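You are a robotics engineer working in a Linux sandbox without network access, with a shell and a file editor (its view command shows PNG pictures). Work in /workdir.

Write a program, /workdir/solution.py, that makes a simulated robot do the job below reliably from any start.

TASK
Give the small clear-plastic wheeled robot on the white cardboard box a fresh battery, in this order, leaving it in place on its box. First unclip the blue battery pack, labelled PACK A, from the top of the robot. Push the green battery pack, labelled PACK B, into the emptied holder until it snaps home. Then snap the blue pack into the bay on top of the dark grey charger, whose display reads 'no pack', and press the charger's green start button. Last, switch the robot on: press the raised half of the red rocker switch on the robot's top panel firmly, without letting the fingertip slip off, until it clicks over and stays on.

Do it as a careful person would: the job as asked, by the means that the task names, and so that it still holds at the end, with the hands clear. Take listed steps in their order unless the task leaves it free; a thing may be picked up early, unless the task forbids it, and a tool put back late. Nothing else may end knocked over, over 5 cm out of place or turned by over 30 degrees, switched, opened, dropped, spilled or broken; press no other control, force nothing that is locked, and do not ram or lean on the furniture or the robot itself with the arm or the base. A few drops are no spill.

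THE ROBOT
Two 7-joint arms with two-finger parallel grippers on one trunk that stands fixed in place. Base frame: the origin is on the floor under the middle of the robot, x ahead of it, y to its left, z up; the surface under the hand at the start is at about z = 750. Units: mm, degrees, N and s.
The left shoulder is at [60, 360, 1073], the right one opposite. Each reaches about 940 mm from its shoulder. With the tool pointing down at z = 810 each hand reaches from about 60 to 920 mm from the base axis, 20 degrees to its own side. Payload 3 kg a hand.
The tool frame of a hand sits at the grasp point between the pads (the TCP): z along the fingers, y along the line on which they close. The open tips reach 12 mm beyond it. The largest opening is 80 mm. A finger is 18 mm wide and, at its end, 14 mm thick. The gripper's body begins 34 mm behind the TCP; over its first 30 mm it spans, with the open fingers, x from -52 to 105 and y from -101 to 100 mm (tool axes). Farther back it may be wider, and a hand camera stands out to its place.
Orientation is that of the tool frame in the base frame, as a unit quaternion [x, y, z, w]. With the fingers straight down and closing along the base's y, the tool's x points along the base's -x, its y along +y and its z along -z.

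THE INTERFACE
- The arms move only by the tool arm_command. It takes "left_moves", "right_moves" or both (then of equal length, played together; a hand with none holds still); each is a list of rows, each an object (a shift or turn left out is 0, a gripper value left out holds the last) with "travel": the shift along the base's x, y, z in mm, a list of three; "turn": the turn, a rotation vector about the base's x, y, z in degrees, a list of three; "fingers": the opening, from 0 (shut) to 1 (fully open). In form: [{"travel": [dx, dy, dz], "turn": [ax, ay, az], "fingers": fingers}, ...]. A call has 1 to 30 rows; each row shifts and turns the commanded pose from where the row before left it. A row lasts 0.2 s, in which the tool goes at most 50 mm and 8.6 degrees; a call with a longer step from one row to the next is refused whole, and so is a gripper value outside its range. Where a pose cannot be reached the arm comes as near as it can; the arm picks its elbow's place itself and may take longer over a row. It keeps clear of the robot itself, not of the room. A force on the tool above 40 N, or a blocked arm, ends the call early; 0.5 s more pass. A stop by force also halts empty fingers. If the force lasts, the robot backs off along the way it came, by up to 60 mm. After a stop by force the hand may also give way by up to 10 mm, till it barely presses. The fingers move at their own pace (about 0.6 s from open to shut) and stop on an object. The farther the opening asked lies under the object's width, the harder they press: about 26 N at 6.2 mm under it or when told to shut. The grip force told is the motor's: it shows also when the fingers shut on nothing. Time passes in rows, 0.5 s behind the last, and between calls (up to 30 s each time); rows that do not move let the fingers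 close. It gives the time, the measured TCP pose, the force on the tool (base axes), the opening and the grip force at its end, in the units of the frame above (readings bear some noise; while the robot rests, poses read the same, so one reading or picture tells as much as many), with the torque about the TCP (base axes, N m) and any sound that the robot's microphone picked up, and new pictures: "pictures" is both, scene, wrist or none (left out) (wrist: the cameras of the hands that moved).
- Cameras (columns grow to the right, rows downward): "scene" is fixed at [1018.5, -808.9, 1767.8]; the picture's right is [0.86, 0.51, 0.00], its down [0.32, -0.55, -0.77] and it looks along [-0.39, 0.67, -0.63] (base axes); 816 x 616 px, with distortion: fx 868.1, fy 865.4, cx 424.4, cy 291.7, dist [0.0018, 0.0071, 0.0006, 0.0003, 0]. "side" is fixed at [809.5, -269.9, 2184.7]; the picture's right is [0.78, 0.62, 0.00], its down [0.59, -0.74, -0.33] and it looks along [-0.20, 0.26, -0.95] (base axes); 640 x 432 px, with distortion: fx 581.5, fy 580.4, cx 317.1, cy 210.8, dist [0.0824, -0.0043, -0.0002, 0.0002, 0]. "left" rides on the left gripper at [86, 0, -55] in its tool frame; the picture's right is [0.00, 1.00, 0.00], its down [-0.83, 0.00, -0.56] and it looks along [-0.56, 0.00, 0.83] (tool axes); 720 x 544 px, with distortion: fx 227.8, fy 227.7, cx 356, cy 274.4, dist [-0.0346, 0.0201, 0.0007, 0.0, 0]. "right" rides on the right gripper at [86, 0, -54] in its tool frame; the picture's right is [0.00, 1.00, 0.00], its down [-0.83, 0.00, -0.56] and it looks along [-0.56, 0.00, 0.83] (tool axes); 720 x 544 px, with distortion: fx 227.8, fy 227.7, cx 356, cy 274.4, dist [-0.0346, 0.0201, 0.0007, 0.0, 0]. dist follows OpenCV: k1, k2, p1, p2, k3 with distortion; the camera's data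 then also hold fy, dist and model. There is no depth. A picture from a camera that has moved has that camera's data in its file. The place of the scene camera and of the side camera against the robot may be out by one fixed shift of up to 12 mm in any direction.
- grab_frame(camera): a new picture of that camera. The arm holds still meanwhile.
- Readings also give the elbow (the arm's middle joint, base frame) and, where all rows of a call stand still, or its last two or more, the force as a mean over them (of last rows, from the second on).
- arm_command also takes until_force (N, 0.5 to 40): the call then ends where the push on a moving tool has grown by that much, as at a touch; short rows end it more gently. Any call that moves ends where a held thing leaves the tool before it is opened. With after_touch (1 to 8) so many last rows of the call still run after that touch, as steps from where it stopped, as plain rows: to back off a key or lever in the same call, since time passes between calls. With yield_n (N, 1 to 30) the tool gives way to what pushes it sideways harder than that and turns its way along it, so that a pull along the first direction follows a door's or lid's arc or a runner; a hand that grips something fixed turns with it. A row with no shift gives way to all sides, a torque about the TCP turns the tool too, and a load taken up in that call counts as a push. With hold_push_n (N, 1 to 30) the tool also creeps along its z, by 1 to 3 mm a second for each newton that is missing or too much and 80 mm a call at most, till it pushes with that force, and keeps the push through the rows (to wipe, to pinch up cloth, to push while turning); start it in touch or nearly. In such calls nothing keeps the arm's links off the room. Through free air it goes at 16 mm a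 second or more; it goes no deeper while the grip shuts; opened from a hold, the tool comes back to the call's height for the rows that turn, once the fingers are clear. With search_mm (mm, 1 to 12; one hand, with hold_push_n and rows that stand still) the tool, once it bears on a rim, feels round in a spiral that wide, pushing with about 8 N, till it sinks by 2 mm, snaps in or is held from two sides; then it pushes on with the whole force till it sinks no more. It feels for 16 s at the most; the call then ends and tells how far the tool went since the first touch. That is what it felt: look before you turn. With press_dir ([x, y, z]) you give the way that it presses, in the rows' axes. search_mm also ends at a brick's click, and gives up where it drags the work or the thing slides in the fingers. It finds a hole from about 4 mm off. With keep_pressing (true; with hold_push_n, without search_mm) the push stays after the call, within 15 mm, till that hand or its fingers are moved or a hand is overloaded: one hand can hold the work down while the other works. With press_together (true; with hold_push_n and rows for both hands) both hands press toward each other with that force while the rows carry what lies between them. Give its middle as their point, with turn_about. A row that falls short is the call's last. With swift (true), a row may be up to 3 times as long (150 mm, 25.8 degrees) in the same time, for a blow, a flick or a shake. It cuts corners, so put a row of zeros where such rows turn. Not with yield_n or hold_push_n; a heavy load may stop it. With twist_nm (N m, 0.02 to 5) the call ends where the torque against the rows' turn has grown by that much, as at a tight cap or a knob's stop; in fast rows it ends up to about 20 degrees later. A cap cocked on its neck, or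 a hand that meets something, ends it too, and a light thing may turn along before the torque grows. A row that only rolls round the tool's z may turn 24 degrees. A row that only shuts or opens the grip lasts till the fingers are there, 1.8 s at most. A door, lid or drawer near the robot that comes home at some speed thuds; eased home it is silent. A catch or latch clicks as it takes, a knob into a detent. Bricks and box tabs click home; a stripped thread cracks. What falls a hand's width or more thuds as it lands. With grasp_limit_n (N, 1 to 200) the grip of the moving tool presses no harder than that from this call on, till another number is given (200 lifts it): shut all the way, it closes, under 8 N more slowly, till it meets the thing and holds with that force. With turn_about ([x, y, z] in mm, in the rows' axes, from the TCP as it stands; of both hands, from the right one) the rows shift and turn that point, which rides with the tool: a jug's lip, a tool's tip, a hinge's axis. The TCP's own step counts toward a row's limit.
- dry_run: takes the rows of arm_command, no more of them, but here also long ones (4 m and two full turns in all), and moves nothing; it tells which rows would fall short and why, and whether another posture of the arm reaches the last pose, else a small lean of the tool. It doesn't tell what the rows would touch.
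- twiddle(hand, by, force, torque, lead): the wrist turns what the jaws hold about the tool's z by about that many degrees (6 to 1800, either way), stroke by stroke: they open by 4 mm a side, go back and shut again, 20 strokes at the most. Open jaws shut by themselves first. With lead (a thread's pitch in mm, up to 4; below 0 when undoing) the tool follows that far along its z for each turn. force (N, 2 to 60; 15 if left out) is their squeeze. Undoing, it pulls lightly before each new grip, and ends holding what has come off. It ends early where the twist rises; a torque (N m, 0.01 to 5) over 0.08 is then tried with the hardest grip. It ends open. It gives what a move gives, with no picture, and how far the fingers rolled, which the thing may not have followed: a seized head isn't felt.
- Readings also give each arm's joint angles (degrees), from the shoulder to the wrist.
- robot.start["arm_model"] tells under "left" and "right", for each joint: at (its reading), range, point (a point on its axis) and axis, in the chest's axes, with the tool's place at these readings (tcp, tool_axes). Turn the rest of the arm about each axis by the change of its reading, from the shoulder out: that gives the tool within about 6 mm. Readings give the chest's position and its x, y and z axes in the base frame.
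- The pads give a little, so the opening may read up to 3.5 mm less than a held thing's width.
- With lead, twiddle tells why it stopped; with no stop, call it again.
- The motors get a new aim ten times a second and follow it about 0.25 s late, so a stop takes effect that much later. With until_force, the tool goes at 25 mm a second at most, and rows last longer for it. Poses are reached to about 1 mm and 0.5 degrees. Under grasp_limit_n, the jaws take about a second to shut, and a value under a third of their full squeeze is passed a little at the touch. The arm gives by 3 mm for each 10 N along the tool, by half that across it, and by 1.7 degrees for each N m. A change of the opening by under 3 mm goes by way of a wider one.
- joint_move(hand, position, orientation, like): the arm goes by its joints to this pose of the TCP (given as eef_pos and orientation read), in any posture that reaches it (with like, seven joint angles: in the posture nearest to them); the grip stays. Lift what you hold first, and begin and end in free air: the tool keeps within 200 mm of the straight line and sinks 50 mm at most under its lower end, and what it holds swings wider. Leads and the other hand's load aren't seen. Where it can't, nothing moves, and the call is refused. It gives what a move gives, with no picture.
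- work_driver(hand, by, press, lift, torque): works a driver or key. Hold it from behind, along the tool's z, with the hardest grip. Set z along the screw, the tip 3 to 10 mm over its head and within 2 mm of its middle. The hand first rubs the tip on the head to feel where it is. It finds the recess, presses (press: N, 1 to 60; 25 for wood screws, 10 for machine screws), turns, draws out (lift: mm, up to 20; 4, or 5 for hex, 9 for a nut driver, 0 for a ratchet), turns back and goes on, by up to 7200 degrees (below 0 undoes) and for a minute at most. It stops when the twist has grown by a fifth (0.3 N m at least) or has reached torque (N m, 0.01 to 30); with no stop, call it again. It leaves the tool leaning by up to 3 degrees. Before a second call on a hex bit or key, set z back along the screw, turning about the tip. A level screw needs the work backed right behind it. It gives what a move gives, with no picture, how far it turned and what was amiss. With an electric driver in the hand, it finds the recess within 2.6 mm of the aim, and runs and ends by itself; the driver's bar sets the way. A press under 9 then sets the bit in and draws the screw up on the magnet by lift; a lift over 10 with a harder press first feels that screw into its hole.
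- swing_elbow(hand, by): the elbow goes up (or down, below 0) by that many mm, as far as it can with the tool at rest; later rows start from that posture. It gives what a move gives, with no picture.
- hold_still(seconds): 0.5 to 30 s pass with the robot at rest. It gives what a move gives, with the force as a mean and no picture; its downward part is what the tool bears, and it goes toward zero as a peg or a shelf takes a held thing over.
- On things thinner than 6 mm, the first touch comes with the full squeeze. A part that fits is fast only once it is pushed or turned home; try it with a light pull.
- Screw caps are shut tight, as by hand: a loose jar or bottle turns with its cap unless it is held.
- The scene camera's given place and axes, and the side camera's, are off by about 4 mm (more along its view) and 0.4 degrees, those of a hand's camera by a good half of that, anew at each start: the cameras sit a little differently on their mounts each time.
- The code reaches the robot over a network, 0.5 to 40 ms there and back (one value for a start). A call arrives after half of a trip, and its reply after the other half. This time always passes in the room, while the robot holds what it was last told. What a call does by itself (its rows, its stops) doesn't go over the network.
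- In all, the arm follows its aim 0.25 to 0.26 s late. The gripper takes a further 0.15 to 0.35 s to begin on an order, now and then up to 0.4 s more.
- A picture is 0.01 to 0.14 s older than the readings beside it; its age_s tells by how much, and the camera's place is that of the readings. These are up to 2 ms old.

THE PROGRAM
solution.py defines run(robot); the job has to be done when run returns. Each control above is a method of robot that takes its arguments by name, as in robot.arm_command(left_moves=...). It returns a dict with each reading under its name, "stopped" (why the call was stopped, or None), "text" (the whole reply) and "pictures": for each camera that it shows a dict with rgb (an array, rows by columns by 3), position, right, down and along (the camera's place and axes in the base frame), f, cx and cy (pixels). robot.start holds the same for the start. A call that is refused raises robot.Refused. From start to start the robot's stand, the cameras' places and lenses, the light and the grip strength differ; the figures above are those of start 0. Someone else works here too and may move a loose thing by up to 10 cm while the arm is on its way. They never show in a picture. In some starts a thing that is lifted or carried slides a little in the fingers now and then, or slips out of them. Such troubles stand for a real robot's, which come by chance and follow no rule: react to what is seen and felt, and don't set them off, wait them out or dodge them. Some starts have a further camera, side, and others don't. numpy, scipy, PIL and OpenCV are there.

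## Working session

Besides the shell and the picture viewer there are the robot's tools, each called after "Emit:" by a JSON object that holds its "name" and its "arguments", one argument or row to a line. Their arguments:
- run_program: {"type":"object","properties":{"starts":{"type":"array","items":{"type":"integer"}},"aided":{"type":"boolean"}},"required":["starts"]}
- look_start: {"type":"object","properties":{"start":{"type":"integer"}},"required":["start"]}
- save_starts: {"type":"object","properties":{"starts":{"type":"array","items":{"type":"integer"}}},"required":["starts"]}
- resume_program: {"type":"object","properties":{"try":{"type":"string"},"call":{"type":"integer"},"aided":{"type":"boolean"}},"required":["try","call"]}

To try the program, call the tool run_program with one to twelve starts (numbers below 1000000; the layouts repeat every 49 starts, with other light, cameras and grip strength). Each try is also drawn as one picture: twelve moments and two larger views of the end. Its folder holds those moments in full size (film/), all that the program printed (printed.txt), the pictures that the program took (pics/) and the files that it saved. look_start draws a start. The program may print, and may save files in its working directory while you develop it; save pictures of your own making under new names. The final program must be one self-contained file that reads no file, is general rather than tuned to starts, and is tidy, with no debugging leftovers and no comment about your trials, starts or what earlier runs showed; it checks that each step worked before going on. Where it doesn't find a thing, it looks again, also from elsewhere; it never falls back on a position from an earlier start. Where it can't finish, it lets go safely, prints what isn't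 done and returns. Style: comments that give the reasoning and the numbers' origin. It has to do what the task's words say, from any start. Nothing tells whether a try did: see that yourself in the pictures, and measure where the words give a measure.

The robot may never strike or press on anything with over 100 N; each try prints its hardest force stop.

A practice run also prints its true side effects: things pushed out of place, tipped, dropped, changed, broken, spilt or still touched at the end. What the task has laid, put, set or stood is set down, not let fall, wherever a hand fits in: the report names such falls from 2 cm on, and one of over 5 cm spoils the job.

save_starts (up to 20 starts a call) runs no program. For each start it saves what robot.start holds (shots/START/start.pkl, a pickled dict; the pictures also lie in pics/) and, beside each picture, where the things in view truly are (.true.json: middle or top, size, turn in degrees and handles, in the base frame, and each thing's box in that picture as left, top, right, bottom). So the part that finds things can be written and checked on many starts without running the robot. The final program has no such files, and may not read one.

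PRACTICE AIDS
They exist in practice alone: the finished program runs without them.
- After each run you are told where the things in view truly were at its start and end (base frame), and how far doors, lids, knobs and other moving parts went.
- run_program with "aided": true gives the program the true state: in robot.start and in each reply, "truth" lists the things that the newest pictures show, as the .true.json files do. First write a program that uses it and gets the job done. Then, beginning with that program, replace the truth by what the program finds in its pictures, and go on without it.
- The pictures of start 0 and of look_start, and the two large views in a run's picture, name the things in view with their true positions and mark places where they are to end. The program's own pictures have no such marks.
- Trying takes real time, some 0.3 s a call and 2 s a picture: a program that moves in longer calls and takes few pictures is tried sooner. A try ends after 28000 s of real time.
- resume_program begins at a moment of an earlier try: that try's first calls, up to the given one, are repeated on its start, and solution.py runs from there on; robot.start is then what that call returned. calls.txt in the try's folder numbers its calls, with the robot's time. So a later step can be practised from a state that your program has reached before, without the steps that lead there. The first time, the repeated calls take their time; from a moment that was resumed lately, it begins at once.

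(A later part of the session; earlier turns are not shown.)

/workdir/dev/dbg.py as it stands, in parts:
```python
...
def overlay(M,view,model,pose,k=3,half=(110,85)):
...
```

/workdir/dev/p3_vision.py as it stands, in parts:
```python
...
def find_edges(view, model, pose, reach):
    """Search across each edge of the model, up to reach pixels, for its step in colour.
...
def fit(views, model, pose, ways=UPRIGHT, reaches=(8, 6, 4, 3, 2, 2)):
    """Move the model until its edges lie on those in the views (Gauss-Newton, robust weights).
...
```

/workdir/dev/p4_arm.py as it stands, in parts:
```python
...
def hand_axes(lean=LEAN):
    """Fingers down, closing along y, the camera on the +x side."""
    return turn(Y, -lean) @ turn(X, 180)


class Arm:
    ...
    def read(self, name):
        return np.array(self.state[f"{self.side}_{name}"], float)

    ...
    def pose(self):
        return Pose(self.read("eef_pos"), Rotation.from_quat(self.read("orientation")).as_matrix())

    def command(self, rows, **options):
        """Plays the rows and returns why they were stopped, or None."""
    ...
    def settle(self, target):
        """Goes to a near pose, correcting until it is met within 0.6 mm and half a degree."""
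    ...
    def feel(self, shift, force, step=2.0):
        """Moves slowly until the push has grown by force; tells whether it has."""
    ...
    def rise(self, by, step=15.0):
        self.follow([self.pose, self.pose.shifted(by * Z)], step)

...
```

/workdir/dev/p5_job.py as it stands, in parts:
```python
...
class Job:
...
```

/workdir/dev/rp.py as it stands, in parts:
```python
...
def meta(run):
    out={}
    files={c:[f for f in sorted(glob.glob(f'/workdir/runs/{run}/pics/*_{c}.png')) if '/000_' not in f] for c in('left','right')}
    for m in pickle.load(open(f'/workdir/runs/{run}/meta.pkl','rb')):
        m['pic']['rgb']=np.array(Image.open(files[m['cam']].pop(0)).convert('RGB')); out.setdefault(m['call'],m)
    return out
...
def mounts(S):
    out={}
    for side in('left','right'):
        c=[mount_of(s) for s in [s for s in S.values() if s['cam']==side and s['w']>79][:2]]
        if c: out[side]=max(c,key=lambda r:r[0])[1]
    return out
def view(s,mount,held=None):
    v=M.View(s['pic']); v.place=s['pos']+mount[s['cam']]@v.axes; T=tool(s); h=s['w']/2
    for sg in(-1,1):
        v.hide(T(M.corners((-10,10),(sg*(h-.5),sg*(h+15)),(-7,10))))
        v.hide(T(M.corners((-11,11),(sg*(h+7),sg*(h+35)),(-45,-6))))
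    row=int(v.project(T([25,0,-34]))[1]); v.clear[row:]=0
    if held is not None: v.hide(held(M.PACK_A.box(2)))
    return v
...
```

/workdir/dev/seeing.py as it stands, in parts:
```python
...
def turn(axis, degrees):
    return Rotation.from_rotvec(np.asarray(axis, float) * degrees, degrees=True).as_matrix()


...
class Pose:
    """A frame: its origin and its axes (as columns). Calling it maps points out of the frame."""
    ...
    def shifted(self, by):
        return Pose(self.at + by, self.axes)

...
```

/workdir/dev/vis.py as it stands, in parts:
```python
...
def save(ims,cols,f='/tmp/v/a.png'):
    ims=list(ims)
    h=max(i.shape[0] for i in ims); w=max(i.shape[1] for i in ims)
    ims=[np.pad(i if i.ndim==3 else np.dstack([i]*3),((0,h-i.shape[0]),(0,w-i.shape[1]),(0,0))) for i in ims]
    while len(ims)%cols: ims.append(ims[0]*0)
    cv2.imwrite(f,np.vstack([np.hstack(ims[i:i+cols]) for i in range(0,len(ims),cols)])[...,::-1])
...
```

```bash
cd /workdir; cat dev/p5_job.py; cat dev/p9_debug.py; cat dev/mk.sh dev/mkx.sh dev/sm.sh
```

```text
# ------------------------------------------------------------------------------------- the job

# The tool's pose in a pack's frame. A pack is taken by its ends, 3 mm over its top: with the pack
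# home, the fingertips are then 3 mm clear of the holder's end tabs.
GRIP = Pose((-4.0, 0.0, 16.0), hand_axes())
# Other leans, to get at a pack or to roll it over. Beyond 42 and -22 the hand's body or its
# camera would come within 10 mm of the table.
LEANS = (LEAN, 0.0, 42.0, -22.0)
HOVER = 60.0  # over the work: above the clutter on the table, with the whole thing in the picture
# The share of its edges that a thing must show. The packs are plainer, so they must show more.
SURE = {ROBOT: 0.6, CHARGER: 0.6, PACK_A: 0.72, PACK_B: 0.72}
ATTEMPTS = 6


def gap(pose, other):
    """The distance in mm and the angle in degrees between two poses."""
    return np.linalg.norm(pose.at - other.at), np.linalg.norm(turn_between(pose.axes, other.axes))


def close_to(pose, other, distance, angle):
    return np.all(np.less(gap(pose, other), (distance, angle)))


def landing(axes):
    """How well a pack lies once it is let go in this attitude, and the angle through which it tips.

    It tips onto the face that is under its middle. Label up ranks first, then a long side up.
    """
    axis = np.argmax(np.abs(axes[2]) / PACK_HALF)
    rank = (1, 3, 0 if axes[2, 2] > 0 else 2)[axis]
    return rank, round(np.degrees(np.arccos(min(abs(axes[2, axis]), 1))) / 10) * 10


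class Job:
    def __init__(self, robot):
        self.robot = robot
        self.state = dict(robot.start, sounds=[])
        self.left, self.right = self.arms = [Arm(robot, side, self.state) for side in ("left", "right")]
        self.places = {}          # where each thing was last seen
        self.overviews = []       # the views of the latest survey
        self.blocked = []         # places on the table that have proved not to be free
        self.failed_grasps = []   # tool poses at which the hand has met something
        self.idle_lettering = None

    def other(self, arm):
        return self.right if arm is self.left else self.left

    def middle(self, station):
        return self.places[station](MIDDLE[station])

    @property
    def table(self):
        return self.places[ROBOT].at[2] - HEIGHT[ROBOT] if ROBOT in self.places else TABLE_Z

    # ------------------------------------------------------------------------ getting about

    def travel(self, arm, target):
        """Up, across and down: low over the clutter, and over the robot where the hand is near it."""
        line = arm.line(target, step=35.0, spin=8.0)
        floors = self.table + np.array([HEIGHT[ROBOT], 0]) + 2 * PACK_HALF[2] + HOVER
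        for pose in line:
            # The robot is 110 mm in radius with its wheels, the hand 120 mm.
            away = np.linalg.norm((pose.at - self.middle(ROBOT))[:2]) if ROBOT in self.places else 0
            pose.at[2] = max(pose.at[2], np.interp(away, (230, 290), floors))
        arm.follow([arm.pose, *line, target])

    def park(self, arm):
        """High in front of its own shoulder, out of the other arm's way."""
        target = Pose((450, 1.15 * arm.shoulder[1], TABLE_Z + 370), hand_axes())
        if not close_to(arm.pose, target, 20, 10):
            self.travel(arm, target)

    def go(self, arm, target):
        self.park(self.other(arm))
        if not close_to(arm.pose, target, 8, 5):
            self.travel(arm, target)

    # ------------------------------------------------------------------------ finding things

    def look(self, arm):
        """A view from the hand. A held pack, which may have slid, is measured anew and then hidden."""
        view = arm.look()
        if arm.pack:
            guess = arm.pose * arm.grip
            quality, pose = fit([view], arm.pack, guess, ANY_WAY)
            if quality < 0.8:
                slides = [guess * Pose((x, 0, z), turn(Y, pitch)) for x, z, pitch in corners((-5, 0, 5), (-9, -4, 1), (-20, 0, 20))]
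                quality, pose = best_fit(view, arm.pack, [guess] + slides, ANY_WAY)
            note("held", quality, arm.pose.inverse() * pose * GRIP)
            arm.grip_seen = quality > 0.65
            if arm.grip_seen:
                arm.grip = arm.pose.inverse() * pose
            view.hide((arm.pose * arm.grip)(arm.pack.box(2.0)))
        return view

    def measure(self, view, model, around, span, guesses=(), doubted=()):
        """The thing's best (quality, pose) within span of the place around, leaving out the doubted places."""
        def wanted(pose):
            return all(np.linalg.norm((pose.at - place)[:2]) > 30 for place in doubted)

        pixel = 1.5 if span < 200 else 3.0
        foot = np.array([*around[:2], self.table])
        if model in MIDDLE:
            poses = [pose for _, pose in match(view, model, foot + HEIGHT[model] * Z, span, pixel) if wanted(pose)]
            return best_fit(view, model, poses + list(guesses), UPRIGHT if span < 200 else FLAT)
        tops = [self.middle(station) for station in MIDDLE if station in self.places]
        supports = [(foot, span)] + [(top, 90) for top in tops if np.linalg.norm((top - foot)[:2]) < span + 90]
        return find_pack(view, model, supports, pixel, list(guesses), wanted)

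    def survey_views(self):
        """Views of the table from one place after another, each with the place that it looks at."""
        for arm, x, y in [(self.left, 600, 200), (self.right, 560, -200), (self.left, 740, 330),
                          (self.left, 420, 0), (self.right, 660, -50)]:
            self.go(arm, Pose((x, y, TABLE_Z + (420 if x < 650 else 340)), hand_axes()))
            view = self.look(arm)
            self.overviews.append(view)
            yield view, np.array([x + 60, y - 50])
        self.park(self.right)
        yield View(self.robot.grab_frame(camera="scene")["pictures"]["scene"]), np.array([700, 100])

    def survey(self, models, doubted=()):
        missing = list(models)
        self.overviews = []
        for view, around in self.survey_views():
            for model in list(missing):
                quality, pose = self.measure(view, model, around, 520, doubted=doubted)
                note("survey", model.name, quality, pose)
                if quality > SURE[model]:
                    self.places[model] = pose
                    missing.remove(model)
            if not missing:
                return
        raise Trouble(f"{missing[0].name} is not to be seen")

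    def approach(self, model, stance):
        """Goes to stance(the thing's pose), an (arm, tool pose), until the thing is seen to be there.

        It may have been moved by 100 mm, so each look searches 140 mm round its last place.
        """
        doubted = []
        for attempt in range(ATTEMPTS):
            guess = self.places[model]
            arm, target = stance(guess)
            self.go(arm, target)
            view = self.look(arm)
            quality, pose = self.measure(view, model, guess.at, 140, [guess])
            note("approach", model.name, quality, pose)
            if quality < SURE[model]:
                doubted += [guess.at] if attempt else []
                self.survey([model], doubted)
                continue
            self.places[model] = pose
            if gap(pose, guess)[0] < 15 and (gap(pose, guess)[1] < 10 or pose.tilt > 10):
                return view
        raise Trouble(f"{model.name} does not show clearly")

    def visit(self, arm, station, stance):
        """Approaches a tool pose given in the station's frame."""
        return self.approach(station, lambda pose: (arm, pose * stance))

    def locate(self, arm, pack):
        """Approaches a pack from above, if possible as this arm would take it."""
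        def stance(pose):
            for hand, heading in itertools.product((arm, self.other(arm)), (pose.heading * (pose.tilt < 15), 0)):
                target = Pose(pose.at + HOVER * Z, turn(Z, heading)) * GRIP
                if hand.reaches(target):
                    return hand, target
            raise Trouble(f"{pack.name} is out of reach")

        self.approach(pack, stance)
        return self.places[pack]

    def free_spots(self, pack):
        """Places on the bare table that both hands reach, the roomy ones between robot and charger first."""
        between = (self.places[ROBOT].at + self.places[CHARGER].at) / 2
        plane, pixel = Pose((560, between[1], self.table)), 4.0
        bare = False
        for view in self.overviews:
            rgb, seen = view.rectify(plane, 320, 320, pixel)
            bare = bare | seen & (np.linalg.norm(features(rgb)[..., 1:], axis=-1) < 0.35) & (rgb.mean(-1) > 0.72)
        room = pixel * cv2.distanceTransform(np.pad(bare, 1).astype(np.uint8), cv2.DIST_L2, 5)[1:-1, 1:-1]
        rows, columns = np.indices(room.shape)
        spots = plane(pixel * np.stack([columns - columns.mean(), rows - rows.mean(), 0 * rows], -1))

        def distance(place):
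            return np.linalg.norm((spots - place)[..., :2], axis=-1)

        # The hand is 200 mm wide, and the robot's clear plates and white box look like the table.
        others = [self.places[model].at for model in (PACK_A, PACK_B) if model is not pack] + self.blocked
        for place, keep in [(self.middle(ROBOT), 230), (self.middle(CHARGER), 170)] + [(place, 130) for place in others]:
            room[distance(place) < keep] = 0
        worth = np.where(room > 45, np.minimum(room, 100) - 0.15 * distance(between), -np.inf)
        while np.isfinite(worth.max()):
            spot = spots[np.unravel_index(np.argmax(worth), worth.shape)]
            worth[distance(spot) < 40] = -np.inf
            if all(arm.reaches(GRIP.shifted(spot + 30 * X)) for arm in self.arms):
                yield spot

    # ------------------------------------------------------------------------ handling packs

    def grasps(self, arm, pose):
        """Ways to take a pack: (arm, tool pose, width, lean to set it down with), the best first.

        The best is that after which the pack lies best; for a pack label up, this arm's plain grip.
        """
        ways = [((0, 0, -1), arm, pose * GRIP, 2 * PACK_HALF[1], LEAN)] if pose.tilt < 15 else []
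        level_axes = np.argsort(np.abs(pose.axes[2]))[:2]
        for hand, axis, sign, lean in itertools.product((arm, self.other(arm)), level_axes, (1, -1), LEANS):
            across = sign * pose.axes[:, axis]
            up = unit(Z - across[2] * across)
            frame = Pose(pose.at, np.c_[np.cross(across, up), across, up])
            tool = frame * Pose((0, 0, half_height(frame.axes.T @ pose.axes) - 3), hand_axes(lean))
            outcome, set_lean = min((landing(hand_axes(new) @ tool.axes.T @ pose.axes), new) for new in LEANS)
            ways.append(((*outcome, LEANS.index(lean)), hand, tool, 2 * PACK_HALF[axis], set_lean))
        for _, hand, tool, width, set_lean in sorted(ways, key=lambda way: way[0]):
            tried = any(close_to(tool, failed, 12, 30) for failed in self.failed_grasps)
            if not tried and hand.reaches(tool) and hand.reaches(tool.shifted(HOVER * Z)):
                yield hand, tool, width, set_lean

    def lower(self, arm, target, force):
        """Down to target, feeling its way. Tells whether it got there."""
        if arm.feel(target.at + 14 * Z - arm.pose.at, force, step=5.0):
            return False
        arm.settle(target.shifted(14 * Z))
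        arm.feel(-14 * Z, force, step=3.0)
        return arm.pose.at[2] < target.at[2] + 3

    def take(self, arm, pack):
        """Takes the pack from where it lies. Returns the arm that has it and the lean to set it down with."""
        pose = self.locate(arm, pack)
        for hand, tool, width, set_lean in self.grasps(arm, pose):
            break
        else:
            self.failed_grasps = []
            raise Trouble(f"neither hand can get at {pack.name}")
        note("take", hand.side, pose.inverse() * tool * GRIP.inverse(), width, set_lean)
        self.go(hand, tool.shifted(HOVER * Z))
        hand.follow([hand.pose, tool.shifted(HOVER * Z)])
        if not self.lower(hand, tool, force=5.0):
            self.failed_grasps.append(tool)
            raise Trouble(f"the hand has met something on the way to {pack.name}")
        hand.shut()
        hand.pack, hand.grip, hand.width = pack, hand.pose.inverse() * pose, width
        if not hand.holds():
            hand.open()
            raise Trouble(f"the fingers have missed {pack.name}")
        hand.rise(24, step=3.0)  # slowly: a holder lets go at about 10 N
        hand.rise(HOVER - 24)
        self.look(hand)
        return hand, set_lean

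    def set_down(self, arm, lean):
        """Lays the held pack on a free place, turned as nearly as the wrist allows like the holders."""
        pack = arm.pack
        spots = list(itertools.islice(self.free_spots(pack), 1 if self.plain_grip(arm) else 12))
        attitude = Pose(axes=hand_axes(lean) @ arm.grip.axes)
        for heading, spot in itertools.product((0, 40, -40, 90, -90, attitude.heading), spots):
            axes = turn(Z, heading - attitude.heading) @ attitude.axes
            target = Pose(spot + half_height(axes) * Z, axes) * arm.grip.inverse()
            if arm.reaches(target) and arm.reaches(target.shifted(HOVER * Z)):
                break
        else:
            raise Trouble(f"there is no free place for {pack.name}")
        note("spot", target * arm.grip, lean)
        self.go(arm, target.shifted(HOVER * Z))
        self.look(arm)

        def height():
            pose = arm.pose * arm.grip
            return pose.at[2] - half_height(pose.axes) - self.table

        touched = arm.feel((8 - height()) * Z, force=4.0, step=5.0) or arm.feel(-20 * Z, force=3.0)
        if not touched or height() > 15:
            self.blocked.append(spot)
            raise Trouble(f"{pack.name} has not come down on the table")
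        self.release(arm)

    def release(self, arm):
        self.places[arm.pack] = arm.pose * arm.grip
        arm.open()
        arm.rise(HOVER)

    @staticmethod
    def plain_grip(arm):
        """Whether the pack sits in the fingers well enough to go into a holder."""
        return arm.grip_seen and close_to(arm.grip, GRIP.inverse(), 5, 7)

    def fetch(self, arm, pack):
        """Gets the pack into this arm's plain grip; one that lies badly is first moved, turned or rolled."""
        for _ in range(ATTEMPTS):
            hand, set_lean = self.take(arm, pack)
            if hand is arm and self.plain_grip(arm):
                return
            self.set_down(hand, set_lean)
        raise Trouble(f"{pack.name} can't be brought into a good grip")

    def push_in(self, arm, station):
        """Puts the held pack between the holder's end tabs, pushes it down and lets go."""
        # From beside the holder the pack does not hide it. The side is the one the packs come from.
        beside = Pose((-50, -90 if station is ROBOT else 60, 70)) * GRIP
        self.visit(arm, station, beside)
        # The tabs leave 2 mm of play each way; a pack that lands on one stops 10 mm too high.
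        for nudge in (0.0, 0.0, 1.5, -1.5, 3.0, -3.0):
            if not self.plain_grip(arm):
                raise Trouble(f"{arm.pack.name} has slid in the fingers")
            seat = self.places[station] * SEAT.shifted(nudge * Y)
            arm.settle((seat * arm.grip.inverse()).shifted(30 * Z))
            quality, pose = fit([self.look(arm)], station, self.places[station])
            note("hover", quality, pose)
            if quality < SURE[station] or not close_to(pose, self.places[station], 3, 2):
                self.visit(arm, station, beside)
                continue
            if not self.plain_grip(arm):
                continue
            target = seat * arm.grip.inverse()
            arm.settle(target.shifted(16 * Z))
            arm.feel(-19 * Z, force=8.0)
            note("in1", self.state["sounds"], seat.inverse() * arm.pose * arm.grip)
            if arm.pose.at[2] - target.at[2] > 7:
                arm.rise(15)
                continue
            if "snap" not in self.state["sounds"]:
                arm.feel(-20 * Z, force=18.0)  # over the catch, which takes about 10 N
                note("in2", self.state["sounds"], seat.inverse() * arm.pose * arm.grip)
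            self.release(arm)
            return
        raise Trouble(f"{arm.pack.name} does not go between the tabs")

    def poise(self, arm, point, heading, lean=LEAN):
        """Brings the shut fingertips 5 mm over a point. A leaning tip touches with its rear edge."""
        tip = np.array([-9.0 if lean else 0.0, 0.0, 12.0])
        target = Pose(point, turn(Z, heading) @ hand_axes(lean)) * Pose(-tip)
        self.go(arm, target.shifted(HOVER * Z))
        arm.shut()
        arm.settle(target.shifted(5 * Z))

    @staticmethod
    def withdraw(arm):
        """Straight up, so that the fingertip slides on nothing."""
        arm.rise(HOVER)
        arm.open()

    def install(self, arm, pack, station):
        self.fetch(arm, pack)
        self.state["sounds"] = []
        self.push_in(arm, station)
        pose = self.locate(arm, pack)
        seat = self.places[station] * SEAT
        if "snap" not in self.state["sounds"] and close_to(pose, seat, 9, 15):
            self.poise(arm, pose(PACK_HALF * Z), seat.heading)
            arm.feel(-28 * Z, force=20.0, step=1.5)
            self.withdraw(arm)
            pose = self.locate(arm, pack)
        note("seated", self.state["sounds"], seat.inverse() * pose)
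        # A catch snaps as it takes and pops as it lets go. The robot shifts by up to 2 mm on its box.
        catch = [sound for sound in self.state["sounds"] if sound in ("snap", "pop")]
        if catch[-1:] != ["snap"] or not close_to(pose, seat, 6, 6):
            raise Trouble(f"{pack.name} has not snapped home in {station.name}")

    def lettering(self, arm, station, screen):
        """The height in mm of what is lit on a station's display."""
        view = self.visit(arm, station, Pose((-60, 0, 85), hand_axes()))
        low, high = screen.min(0), screen.max(0)
        rgb, _ = view.rectify(self.places[station] * Pose((low + high) / 2), *((high - low)[:2] / 2 - 1), 0.25)
        lit = (rgb[..., 1] > 0.7) & (rgb[..., 1] > 1.1 * rgb[..., 0])
        note("lettering", 0.25 * np.sum(lit.mean(0) > 0.1))
        return 0.25 * np.sum(lit.mean(0) > 0.1)

    # ------------------------------------------------------------------------ the steps

    def find_things(self):
        self.survey([ROBOT, CHARGER, PACK_B])
        self.visit(self.left, ROBOT, (SEAT * GRIP).shifted(HOVER * Z))
        self.places[PACK_A] = self.places[ROBOT] * SEAT

    def unclip_old_pack(self):
        """Only the left hand reaches the robot, so it lays pack A on the table to be free for pack B."""
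        if self.places[PACK_A].at[2] > self.table + 60 or self.locate(self.left, PACK_A).at[2] > self.table + 60:
            self.set_down(*self.take(self.left, PACK_A))

    def fit_fresh_pack(self):
        self.install(self.left, PACK_B, ROBOT)

    def fit_old_pack(self):
        self.install(self.right, PACK_A, CHARGER)

    def start_charger(self):
        """The button toggles, so the display decides: "85 % +" is set a sixth smaller than "80 %"."""
        arm = self.right
        height = self.lettering(arm, CHARGER, CHARGER_SCREEN)
        self.idle_lettering = self.idle_lettering or height
        if height >= 0.92 * self.idle_lettering:
            # A steady 6 N holds the button (3 N) right down; a stop at a force would leave the
            # finger at its switching point, where it switches again.
            self.poise(arm, self.places[CHARGER](START_BUTTON), self.places[CHARGER].heading, lean=0.0)
            arm.command([{"travel": [0, 0, 0]}] * 8, hold_push_n=6.0)
            self.withdraw(arm)
            height = self.lettering(arm, CHARGER, CHARGER_SCREEN)
        if not 0 < height < 0.92 * self.idle_lettering:
            raise Trouble("the charger's display does not show charging")

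    def switch_on(self):
        arm = self.left
        self.visit(arm, ROBOT, Pose((-60, 0, 85), hand_axes()))
        self.poise(arm, self.places[ROBOT](ROCKER_RAISED_HALF), self.places[ROBOT].heading)
        arm.feel(-24 * Z, force=10.0, step=1.0)  # it clicks over at about 3 N
        self.withdraw(arm)
        if self.lettering(arm, ROBOT, ROBOT_SCREEN) < 3:
            raise Trouble("the robot's display has stayed dark")

    def clear_away(self):
        for arm in self.arms:
            self.park(arm)

    # ------------------------------------------------------------------------ after trouble

    def free_hands(self):
        """Lays down what is held, notes where a lost pack was last, and opens the fingers."""
        for arm in self.arms:
            if arm.holds():
                self.set_down(arm, min(LEANS, key=lambda lean: landing(hand_axes(lean) @ arm.grip.axes)))
            elif arm.pack:
                self.places[arm.pack] = Pose((arm.pose * arm.grip).at)
                arm.pack = None
            if arm.read("grip_width") < 75:
                arm.rise(20)
                arm.open()

    def attempt(self, step):
        for _ in range(ATTEMPTS):
            try:
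                self.free_hands()
                step()
                return True
            except (Trouble, self.robot.Refused) as trouble:
                print(f"Trouble: {trouble}.")
        return False

    def let_go(self):
        """The last resort: a pack that is still held is lowered where it is, until it rests."""
        for arm in self.arms:
            if arm.holds():
                arm.pack = None
                if arm.feel((self.table - arm.pose.at[2]) * Z, force=4.0, step=4.0):
                    arm.open()
        self.attempt(self.clear_away)


def run(robot):
    job = Job(robot)
    steps = [(job.find_things, "finding the robot, the charger and pack B"),
             (job.unclip_old_pack, "unclipping pack A"),
             (job.fit_fresh_pack, "snapping pack B into the robot"),
             (job.fit_old_pack, "snapping pack A into the charger"),
             (job.start_charger, "starting the charger"),
             (job.switch_on, "switching the robot on"),
             (job.clear_away, "taking the hands clear")]
    while steps and job.attempt(steps[0][0]):
        steps.pop(0)
    if steps:
        if not job.attempt(job.clear_away):
            job.let_go()
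        print("Not done: " + "; ".join(name for _, name in steps) + ".")
    else:
        print("Done: pack B is in the robot, pack A is charging and the robot is on.")


def note(*items):
    out = []
    for item in items:
        if isinstance(item, Pose):
            out.append("%s r%s" % (np.round(item.at, 1).tolist(), np.round(turn_between(np.eye(3), item.axes), 1).tolist()))
        elif isinstance(item, (float, np.floating)):
            out.append("%.2f" % item)
        else:
            out.append(str(item))
    LOG.append(" ".join(out))


LOG = []
_run = run


def run(robot):
    class Spy:
        start, Refused = robot.start, robot.Refused
        count = 0

        def __getattr__(self, name):
            def call(**kw):
                reply = getattr(robot, name)(**kw)
                Spy.count += 1
                extra = [l for l in reply["text"].splitlines() if l.startswith("heard")]
                if reply.get("stopped") and "as much as was asked" not in reply["stopped"]:
                    extra.append(reply["stopped"])
                if reply.get("pictures"):
                    extra.append("pic")
                    for cam, pic in reply["pictures"].items():
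                        if cam + "_eef_pos" in reply:
                            META.append(dict(call=Spy.count, cam=cam, pos=reply[cam + "_eef_pos"], quat=reply[cam + "_orientation"], w=reply[cam + "_grip_width"], truth=reply.get("truth"), pic={k: v for k, v in pic.items() if k != "rgb"}))
                if extra:
                    LOG.append("  #%d t%s %s" % (Spy.count, reply.get("time"), extra))
                return reply
            return call

    META = []
    import builtins, pickle, traceback
    global print
    print = lambda *a: (LOG.append(" ".join(map(str, a))), builtins.print(*a))
    try:
        _run(Spy())
    except Exception:
        print(traceback.format_exc()[-900:])
    open("log.txt", "w").write("\n".join(LOG) + "\n")
    pickle.dump(META, open("meta.pkl", "wb"))
cd /workdir/dev; cat p1_geom.py p2_models.py p3_vision.py > seeing.py; cat p1_geom.py p2_models.py p3_vision.py p4_arm.py p5_job.py p9_debug.py > ../solution.py; cp ../solution.py sol.py; python -c "import sol"
# usage: mkx.sh exp.py  -> solution.py with an experiment as run()
cd /workdir/dev; python - "$1" <<'P'
import sys,pickle
am=pickle.load(open('/workdir/shots/0/start.pkl','rb'))['arm_model']
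s=''.join(open(f).read() for f in ['p1_geom.py','p2_models.py','p3_vision.py','p4_arm.py','p5_job.py'])
s+='\nAM=%r\n'%am+open(sys.argv[1]).read()+open('p9_debug.py').read()
open('../solution.py','w').write(s)
P
# summary of runs: sm.sh 016
cd /workdir/runs; for r in $1_*; do echo "== $r $(tail -1 $r/printed.txt | cut -c1-60)"; grep -E "Trouble|Traceback|Error|stopped|thud|left the|broke" $r/log.txt | cut -c1-200; echo "   let: $(grep ^lettering $r/log.txt | awk '{printf "%s ",$2}') clicks: $(grep -o 'click' $r/log.txt | wc -l) takes: $(grep -c ^take $r/log.txt) surveys: $(grep -c ^survey $r/log.txt) appr: $(grep -c ^approach $r/log.txt) in1: $(grep -c ^in1 $r/log.txt) seated: $(grep ^seated $r/log.txt | sed -E 's/seated //; s/ r\[.*//' | tr -d "' " | tr '\n' ' ') maxheld: $(grep ^held $r/log.txt | tr -d '[],r' | awk '{for(i=3;i<=8;i++){a=$i<0?-$i:$i; if(a>m)m=a}; if(!q||$2<q)q=$2} END{print m, q}')"; done
```

```bash
cd /workdir/runs; cat 016_start112/log.txt | cut -c1-220; ls 016_start112 016_start112/film; sed -n 50,70p 016_start112/calls.txt | cut -c1-260
```

```text
  #3 t13.1 ['pic']
survey the robot 0.99 [875.2, 281.5, 917.0] r[0.0, 0.0, -0.5]
survey the charger 0.98 [636.6, -198.5, 787.0] r[0.0, 0.0, -0.2]
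survey pack B 0.83 [576.3, -63.3, 763.0] r[0.0, 0.0, 23.8]
  #5 t30.6 ['pic']
approach the robot 0.74 [874.2, 282.2, 916.5] r[0.0, 0.0, -0.2]
  #7 t33.9 ['pic']
approach pack A 0.83 [874.9, 282.2, 931.1] r[0.0, 0.0, -0.2]
take left [0.0, -0.0, 0.0] r[-0.0, -0.0, -0.0] 72.00 26.00
  #17 t47.1 ['heard: pop']
  #19 t48.9 ['pic']
held 0.88 [-2.4, -0.2, 0.1] r[-0.1, 1.3, -0.5]
spot [788.0, -14.2, 763.1] r[-0.2, -1.3, 0.0] 26.00
  #25 t53.4 ['pic']
held 0.96 [-2.0, -0.2, 0.0] r[-0.2, 0.2, -0.5]
  #32 t63.5 ['pic']
approach pack B 0.98 [574.9, -65.0, 762.2] r[0.0, 0.0, 23.8]
take left [-0.0, 0.0, -0.0] r[-0.0, -0.0, 0.0] 72.00 26.00
  #44 t78.3 ['pic']
held 0.97 [0.4, 0.1, -2.1] r[0.3, 0.3, 0.3]
  #46 t82.8 ['pic']
held 0.88 [0.3, -0.0, -2.0] r[0.2, 0.2, 0.3]
approach the robot 0.96 [874.6, 282.0, 917.8] r[0.0, 0.0, -0.4]
  #51 t90.7 ['pic']
held 0.80 [-0.3, -0.1, -1.6] r[0.2, 2.3, 0.5]
hover 0.91 [873.5, 283.0, 916.5] r[0.0, 0.0, 0.3]
in1 [] [0.3, 0.1, 3.2] r[-0.1, -0.3, 0.1]
  #56 t98.8 ['heard: snap']
in2 ['snap'] [1.7, -0.1, -1.6] r[0.1, -0.5, 0.0]
  #60 t102.0 ['pic']
approach pack B 0.91 [850.0, 331.8, 797.4] r[-64.3, -69.0, 64.2]
  #62 t112.6 ['stopped in row 10 (left hand): the force on the tool passed its limit at 56 N (the readings are from after the stop); the commanded pose is now the measured one']
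Trouble: stopped in row 10 (left hand): the force on the tool passed its limit at 56 N (the readings are from after the stop); the commanded pose is now the measured one.
  #64 t115.0 ['stopped in row 9 (left hand): the force on the tool passed its limit at 44 N (the readings are from after the stop); the commanded pose is now the measured one']
Trouble: stopped in row 9 (left hand): the force on the tool passed its limit at 44 N (the readings are from after the stop); the commanded pose is now the measured one.
  #66 t117.2 ['stopped in row 8 (left hand): the force on the tool passed its limit at 45 N (the readings are from after the stop); the commanded pose is now the measured one']
Trouble: stopped in row 8 (left hand): the force on the tool passed its limit at 45 N (the readings are from after the stop); the commanded pose is now the measured one.
  #68 t119.4 ['stopped in row 8 (left hand): the force on the tool passed its limit at 44 N (the readings are from after the stop); the commanded pose is now the measured one']
Trouble: stopped in row 8 (left hand): the force on the tool passed its limit at 44 N (the readings are from after the stop); the commanded pose is now the measured one.
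  #70 t121.5 ['stopped in row 8 (left hand): the force on the tool passed its limit at 45 N (the readings are from after the stop); the commanded pose is now the measured one']
Trouble: stopped in row 8 (left hand): the force on the tool passed its limit at 45 N (the readings are from after the stop); the commanded pose is now the measured one.
  #72 t123.7 ['stopped in row 8 (left hand): the force on the tool passed its limit at 44 N (the readings are from after the stop); the commanded pose is now the measured one']
Trouble: stopped in row 8 (left hand): the force on the tool passed its limit at 44 N (the readings are from after the stop); the commanded pose is now the measured one.
Not done: snapping pack B into the robot; snapping pack A into the charger; starting the charger; switching the robot on; taking the hands clear.
016_start112:
calls.txt
film
film.png
log.txt
meta.pkl
pics
printed.txt
solution.py

016_start112/film:
00_0s.png
01_12s.png
02_30s.png
03_42s.png
04_53s.png
05_64s.png
06_69s.png
07_82s.png
08_93s.png
09_110s.png
10_117s.png
11_127s.png
50 90.0 s arm_command
51 90.7 s arm_command
52 91.5 s arm_command
53 92.2 s arm_command
54 93.0 s arm_command
55 95.9 s arm_command
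56 98.8 s arm_command
57 99.7 s arm_command
58 101.3 s arm_command
59 101.3 s dry_run
60 102.0 s arm_command
61 109.7 s dry_run
62 112.6 s arm_command
63 112.6 s dry_run
64 115.0 s arm_command
65 115.0 s dry_run
66 117.2 s arm_command
67 117.2 s dry_run
68 119.4 s arm_command
69 119.4 s dry_run
70 121.5 s arm_command
```

```bash
cd /workdir/runs; tail -42 016_start110/log.txt | cut -c1-220; echo; tail -30 016_start111/log.txt | cut -c1-220
```

```text
in2 ['snap'] [0.4, 0.1, -1.1] r[0.5, -0.3, -0.2]
  #60 t103.6 ['pic']
approach pack B 0.83 [924.7, 281.6, 930.2] r[0.0, 0.0, -0.3]
seated ['snap'] [0.5, 0.0, -0.3] r[0.0, 0.0, -0.1]
  #64 t114.8 ['pic']
approach pack A 0.96 [807.6, -15.1, 762.6] r[0.0, 0.0, -0.2]
take right [0.0, -0.0, -0.0] r[-0.0, 0.0, -0.0] 72.00 26.00
  #77 t129.7 ['pic']
held 0.96 [0.9, -0.1, -1.1] r[-0.1, 0.1, -0.3]
  #79 t132.8 ['pic']
held 0.96 [1.0, -0.1, -1.2] r[0.0, 0.2, -0.5]
approach the charger 0.93 [686.0, -200.1, 787.1] r[0.0, 0.0, -0.1]
  #84 t139.2 ['pic']
held 0.89 [0.6, -0.1, -0.9] r[0.2, 1.1, -0.1]
hover 0.97 [686.2, -199.9, 787.1] r[0.0, 0.0, -0.1]
  #88 t144.1 ['heard: snap']
in1 ['snap'] [0.7, 0.1, 0.0] r[0.2, -0.9, -0.2]
  #93 t148.6 ['pic']
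approach pack A 0.82 [686.8, -199.8, 800.6] r[0.0, 0.0, -0.3]
seated ['snap'] [0.8, 0.3, 0.5] r[0.0, 0.0, -0.2]
  #95 t152.7 ['pic']
approach the charger 0.91 [685.8, -200.1, 787.0] r[0.0, 0.0, -0.1]
lettering 16.25
  #100 t162.0 ['heard: click, click']
  #104 t167.5 ['pic']
approach the charger 0.91 [685.6, -200.0, 787.0] r[0.0, 0.0, -0.0]
lettering 16.25
Trouble: the charger's display does not show charging.
  #105 t170.1 ['pic']
approach the charger 0.91 [685.6, -200.0, 787.0] r[0.0, 0.0, -0.1]
lettering 16.25
  #109 t178.4 ['heard: click']
  #113 t183.7 ['pic']
approach the charger 0.91 [685.7, -200.0, 787.2] r[0.0, 0.0, -0.0]
lettering 13.25
  #116 t193.0 ['pic']
approach the robot 0.99 [924.7, 281.3, 916.9] r[0.0, 0.0, -0.2]
  #121 t203.9 ['heard: click']
  #125 t208.9 ['pic']
approach the robot 0.96 [925.5, 281.4, 917.0] r[0.0, 0.0, -0.3]
lettering 7.75
Done: pack B is in the robot, pack A is charging and the robot is on.

  #77 t132.9 ['pic']
held 0.86 [0.7, -0.2, -0.3] r[0.1, 1.8, -0.1]
hover 0.98 [636.4, -149.9, 786.5] r[0.0, 0.0, 0.0]
  #82 t138.5 ['heard: snap']
in1 ['snap'] [0.6, -0.1, 0.3] r[-0.2, -0.8, 0.3]
  #87 t142.3 ['pic']
approach pack A 0.82 [637.0, -150.2, 800.7] r[-0.2, -0.8, 0.6]
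seated ['snap'] [0.4, -0.2, 0.5] r[-0.2, -0.8, 0.5]
  #89 t146.4 ['pic']
approach the charger 0.89 [635.8, -150.3, 786.9] r[0.0, 0.0, 0.4]
lettering 16.00
  #93 t155.1 ['heard: click, click']
  #97 t160.4 ['pic']
approach the charger 0.89 [636.0, -150.2, 786.7] r[0.0, 0.0, 0.3]
lettering 16.00
Trouble: the charger's display does not show charging.
  #98 t163.1 ['pic']
approach the charger 0.89 [636.0, -150.2, 786.7] r[0.0, 0.0, 0.3]
lettering 16.00
  #105 t173.8 ['heard: click']
  #109 t179.0 ['pic']
approach the charger 0.90 [635.9, -150.2, 786.9] r[0.0, 0.0, 0.4]
lettering 13.25
  #112 t188.4 ['pic']
approach the robot 0.99 [875.7, 332.1, 916.9] r[0.0, 0.0, -0.1]
  #118 t200.2 ['heard: click']
  #122 t205.0 ['pic']
approach the robot 0.99 [876.2, 331.9, 917.0] r[0.0, 0.0, -0.3]
lettering 7.50
Done: pack B is in the robot, pack A is charging and the robot is on.
```

```bash
cd /workdir; cat dev/rp.py dev/dbg.py dev/vis.py; ls runs/016_start112/pics
```

```text
from dbg import *
import sol as M
from PIL import Image
from scipy.spatial.transform import Rotation as Rot
def meta(run):
    out={}
    files={c:[f for f in sorted(glob.glob(f'/workdir/runs/{run}/pics/*_{c}.png')) if '/000_' not in f] for c in('left','right')}
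    for m in pickle.load(open(f'/workdir/runs/{run}/meta.pkl','rb')):
        m['pic']['rgb']=np.array(Image.open(files[m['cam']].pop(0)).convert('RGB')); out.setdefault(m['call'],m)
    return out
def tool(s): return M.Pose(s['pos'],Rot.from_quat(s['quat']).as_matrix())
def mount_of(s):
    v=M.View(s['pic']); T=tool(s)
    q,p=max((M.fit([v],M.Fingertips,T.shifted(d@v.axes),np.eye(6)[:3],(6,4,2,2)) for d in M.corners((-4,0,4),(-2,2),(-4,4))),key=lambda r:r[0])
    return q,v.axes@(v.place-p.at)
def mounts(S):
    out={}
    for side in('left','right'):
        c=[mount_of(s) for s in [s for s in S.values() if s['cam']==side and s['w']>79][:2]]
        if c: out[side]=max(c,key=lambda r:r[0])[1]
    return out
def view(s,mount,held=None):
    v=M.View(s['pic']); v.place=s['pos']+mount[s['cam']]@v.axes; T=tool(s); h=s['w']/2
    for sg in(-1,1):
        v.hide(T(M.corners((-10,10),(sg*(h-.5),sg*(h+15)),(-7,10))))
        v.hide(T(M.corners((-11,11),(sg*(h+7),sg*(h+35)),(-45,-6))))
    row=int(v.project(T([25,0,-34]))[1]); v.clear[row:]=0
    if held is not None: v.hide(held(M.PACK_A.box(2)))
    return v
def crop(s,k=1.5): return cv2.resize(gam(s['pic']['rgb'][130:440,200:520],.7),None,fx=k,fy=k,interpolation=cv2.INTER_CUBIC)
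import sys,time,pickle,json,glob; sys.path.insert(0,'/workdir/dev')
import numpy as np, cv2
from vis import save, shots, gam
np.set_printoptions(precision=1,suppress=True,linewidth=200)
def overlay(M,view,model,pose,k=3,half=(110,85)):
    im=np.clip(view.rgb*190,0,255).astype(np.uint8); im=gam(im,.7); im[view.clear<.5]//=2
    pts,found,n,top=M.find_edges(view,model,pose,2)
    uv=view.project(pose(pts)); c=uv.mean(0).round().astype(int) if len(uv) else np.array([360,270])
    im=cv2.resize(cv2.getRectSubPix(im,(2*half[0]+1,2*half[1]+1),tuple(map(float,c))),None,fx=k,fy=k,interpolation=cv2.INTER_CUBIC)
    for p,f,t,nn in zip(uv,found,top,n):
        q=((p-c+half+.5)*k).astype(int); good=t>.12 and abs((p-f)@nn)<1
        cv2.circle(im,tuple(map(int,q)),1,(0,255,0) if good else (255,0,0),-1)
    return im
import numpy as np, cv2, pickle, json
def project(c,P):
    d=np.asarray(P,float)-c['position']
    z=d@np.asarray(c['along']); x=d@np.asarray(c['right'])/z; y=d@np.asarray(c['down'])/z
    k1,k2,p1,p2,k3=c['dist']; r2=x*x+y*y; g=1+r2*(k1+r2*(k2+r2*k3))
    xd=x*g+2*p1*x*y+p2*(r2+2*x*x); yd=y*g+p1*(r2+2*y*y)+2*p2*x*y
    return np.stack([c['cx']+c['f']*xd,c['cy']+c['fy']*yd],-1)
def ray(c,uv):
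    K=np.array([[c['f'],0,c['cx']],[0,c['fy'],c['cy']],[0,0,1]])
    n=cv2.undistortPoints(np.array(uv,float).reshape(-1,1,2),K,np.array(c['dist'],float)).reshape(-1,2)
    d=n[:,:1]*np.array(c['right'])+n[:,1:]*np.array(c['down'])+np.array(c['along'])
    return d/np.linalg.norm(d,axis=1,keepdims=True)
def plane(c,o,u,v,hu,hv,s):
    a=np.arange(-hu,hu+1e-6,1/s); b=np.arange(-hv,hv+1e-6,1/s)
    P=np.array(o,float)+a[None,:,None]*np.array(u,float)+b[:,None,None]*np.array(v,float)
    m=project(c,P).astype(np.float32)
    return cv2.remap(c['rgb'],m[...,0],m[...,1],cv2.INTER_CUBIC)
def grid(im,hu,hv,s,st=10):
    im=im.copy()
    for a in range(-int(hu//st)*st,int(hu)+1,st):
        x=int(round((a+hu)*s)); im[::4,min(x,im.shape[1]-1)]=(0,255,255); cv2.putText(im,str(a),(x+2,12),0,.4,(255,255,0))
    for a in range(-int(hv//st)*st,int(hv)+1,st):
        y=int(round((a+hv)*s)); im[min(y,im.shape[0]-1),::4]=(0,255,255); cv2.putText(im,str(a),(2,y-2),0,.4,(255,255,0))
    return im
def save(ims,cols,f='/tmp/v/a.png'):
    ims=list(ims)
    h=max(i.shape[0] for i in ims); w=max(i.shape[1] for i in ims)
    ims=[np.pad(i if i.ndim==3 else np.dstack([i]*3),((0,h-i.shape[0]),(0,w-i.shape[1]),(0,0))) for i in ims]
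    while len(ims)%cols: ims.append(ims[0]*0)
    cv2.imwrite(f,np.vstack([np.hstack(ims[i:i+cols]) for i in range(0,len(ims),cols)])[...,::-1])
def shots(run): return {s['tag']:s for s in pickle.load(open(f'/workdir/runs/{run}/shots.pkl','rb'))}
def gam(im,g=0.6): return (255*(im/255.)**g).astype(np.uint8)
000_left.json
000_left.png
000_right.json
000_right.png
000_scene.json
000_scene.png
000_side.json
000_side.png
005_left.json
005_left.png
008_left.json
008_left.png
010_left.json
010_left.png
025_left.json
025_left.png
032_left.json
032_left.png
040_left.json
040_left.png
055_left.json
055_left.png
058_left.json
058_left.png
064_left.json
064_left.png
075_left.json
075_left.png
```

View /workdir/runs/016_start112/film.png

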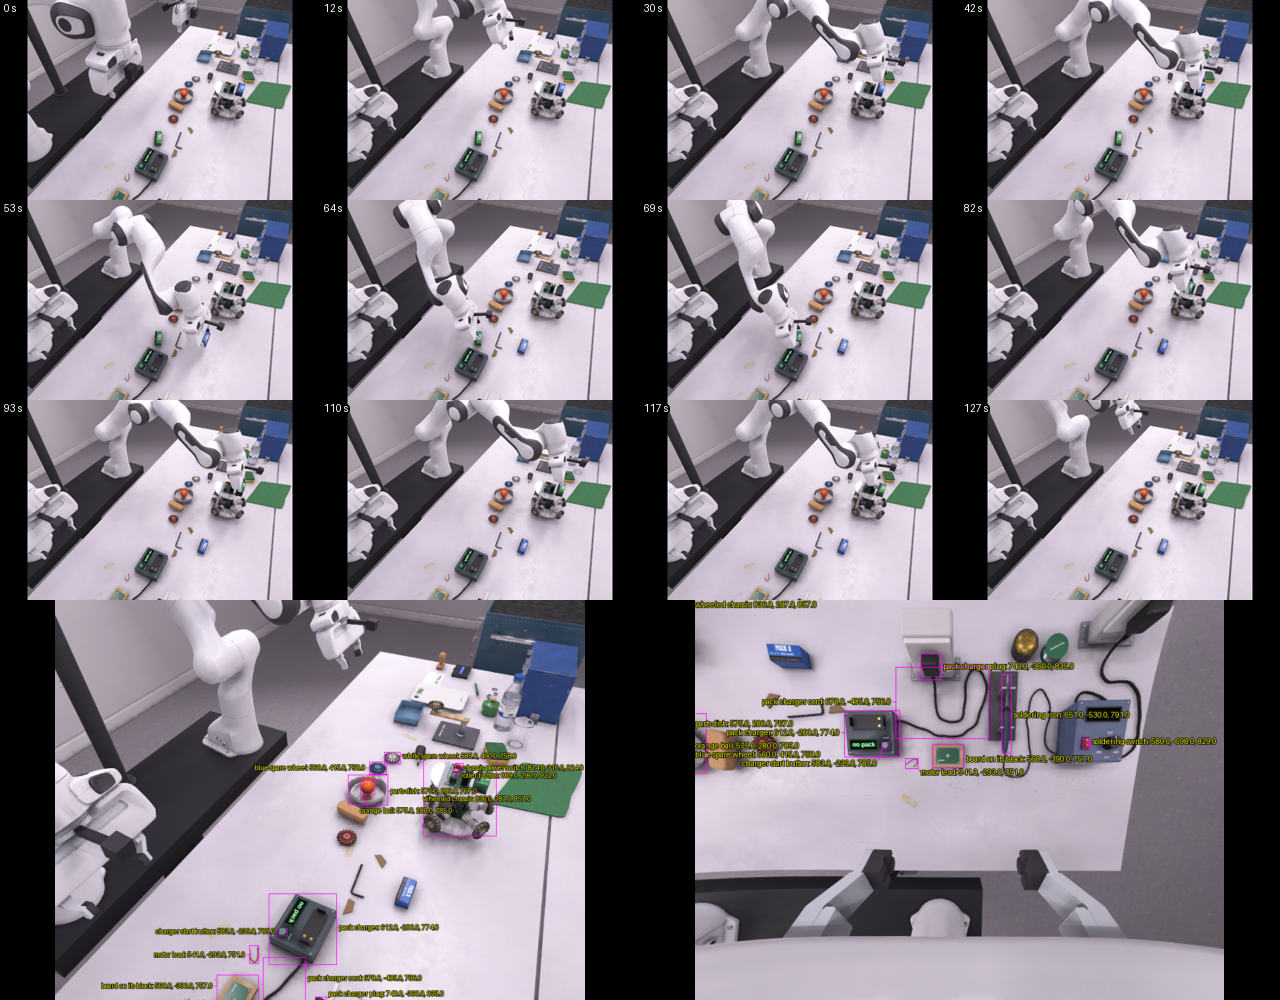

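```bash
mkdir -p /tmp/v; cd /workdir/dev; cat > t12.py <<'E'
from rp import *
S=meta('016_start112'); mt=mounts(S); v=view(S[60],mt)
g=M.Pose((875,282.5,930))
q,p=M.fit([v],M.PACK_B,g); print(q,p.at,p.heading)
bad=M.Pose((850,331.8,797.4),M.turn(np.array([-64.3,-69.0,64.2]),1))
q2,p2=M.fit([v],M.PACK_B,bad,M.ANY_WAY); print(q2,p2.at, len(M.find_edges(v,M.PACK_B,p2,2)[0]), len(M.find_edges(v,M.PACK_B,p,2)[0]))
save([overlay(M,v,M.PACK_B,p),overlay(M,v,M.PACK_B,p2)],2)
E
python t12.py
```

```text
0.7692307692307693 [876.5 282.  930.1] -0.0996607954379131
0.9078947368421053 [850.1 331.8 797.8] 76 130
```

View /tmp/v/a.png

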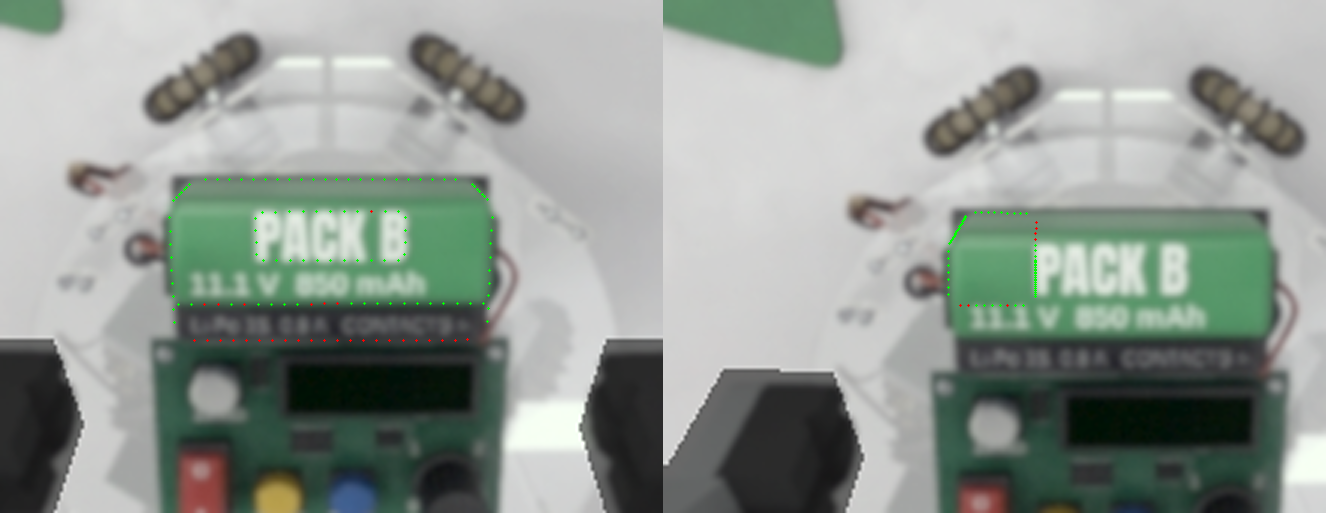

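```bash
cd /workdir; cat dev/x1.py; sed -n 93,112p runs/016_start110/calls.txt | tr '\n' ';'
```

```text
def run(robot):
    robot.start.setdefault("arm_model", AM)
    job = Job(robot); a = job.right
    button = np.array([583.0, -189.0, 791.0])
    def T(z): return {"travel": [0, 0, z]}
    for name, lean, rows, kw in [
        ("26 s1 d6", 26, [T(-1)] * 9 + [T(0)] * 2 + [T(12)], {}),
        ("26 s1 d4", 26, [T(-1)] * 7 + [T(0)] * 2 + [T(12)], {}),
        ("0 s1 d6", 0, [T(-1)] * 9 + [T(0)] * 2 + [T(12)], {}),
        ("0 s1 d4", 0, [T(-1)] * 7 + [T(0)] * 2 + [T(12)], {}),
        ("0 s2 d5", 0, [T(-2)] * 4 + [T(0)] * 2 + [T(12)], {}),
        ("0 s.5 d6", 0, [T(-.5)] * 18 + [T(0)] * 2 + [T(12)], {}),
        ("0 hold6", 0, [T(0)] * 8, dict(hold_push_n=6)),
        ("0 hold6keep", 0, [T(0)] * 8, dict(hold_push_n=6, keep_pressing=True)),
        ("0 until8", 0, [T(-1)] * 14, dict(until_force=8))]:
        tip = turn(Y, -lean) @ np.array([-9.0 * (lean > 0), 0.0, -12.0])
        top = Pose(button - tip + 3 * Z, hand_axes(lean)); out = []
        a.follow([a.pose, a.pose.shifted(8 * Z), top.shifted(8 * Z)])
        for _ in range(8):
            a.settle(top); job.state["sounds"] = []
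            s = a.command(rows, **kw); z = a.pose.at[2] - top.at[2] + 3; f = a.read("ft_force")[2]
            n = len(job.state["sounds"])
            if z < 3: a.rise(12)
            out.append(f"{n}+{len(job.state['sounds']) - n}" + ("" if not s or "as much" in s else "!" + s[-12:]) + (f"({z:.1f},{f:.0f})" if kw and len(out) < 3 else ""))
        print(name, "|", " ".join(out))
93 148.6 s arm_command;94 152.0 s arm_command;95 152.7 s arm_command;96 156.5 s arm_command;97 157.8 s arm_command;98 159.1 s arm_command;99 159.8 s arm_command;100 162.0 s arm_command;101 163.5 s arm_command;102 165.0 s arm_command;103 166.7 s arm_command;104 167.5 s arm_command;105 170.1 s arm_command;106 173.5 s arm_command;107 175.0 s arm_command;108 176.3 s arm_command;109 178.4 s arm_command;110 179.9 s arm_command;111 181.3 s arm_command;112 183.0 s arm_command;
```

```bash
cd /workdir; cat > dev/x1.py <<'E'
def run(robot):
    robot.start.setdefault("arm_model", AM)
    job = Job(robot); a = job.right
    button = np.array([633.0, -239.0, 791.0])
    def T(z): return {"travel": [0, 0, z]}
    touch = Pose(button + 12 * Z, hand_axes(0))
    for name, pre, force, n in [("h6", 0, 6, 8), ("h4", 0, 4, 8), ("h10", 0, 10, 8), ("f1+h6", 1.0, 6, 8), ("f1+h10", 1.0, 10, 8), ("h6 n3", 0, 6, 3)]:
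        out = []
        for h in (0.5, 1.5, 2.5, 3.5, 4.5, 5.5, 7.0):
            a.settle(touch.shifted(h * Z)); job.state["sounds"] = []
            n0 = z0 = 0
            if pre:
                a.feel(-10 * Z, pre, step=0.5); n0 = len(job.state["sounds"]); z0 = a.pose.at[2] - touch.at[2]
            s = a.command([T(0)] * n, hold_push_n=force); z = a.pose.at[2] - touch.at[2]; f = a.read("ft_force")[2]
            n1 = len(job.state["sounds"])
            a.rise(12)
            out.append(f"{n0}/{n1}/{len(job.state['sounds'])}({z0:.1f},{z:.1f},{f:.0f})" + ("!" + s[-12:] if s else ""))
        print(name, "|", " ".join(out))
E
sh dev/mkx.sh x1.py
```

```text
(no output)
```

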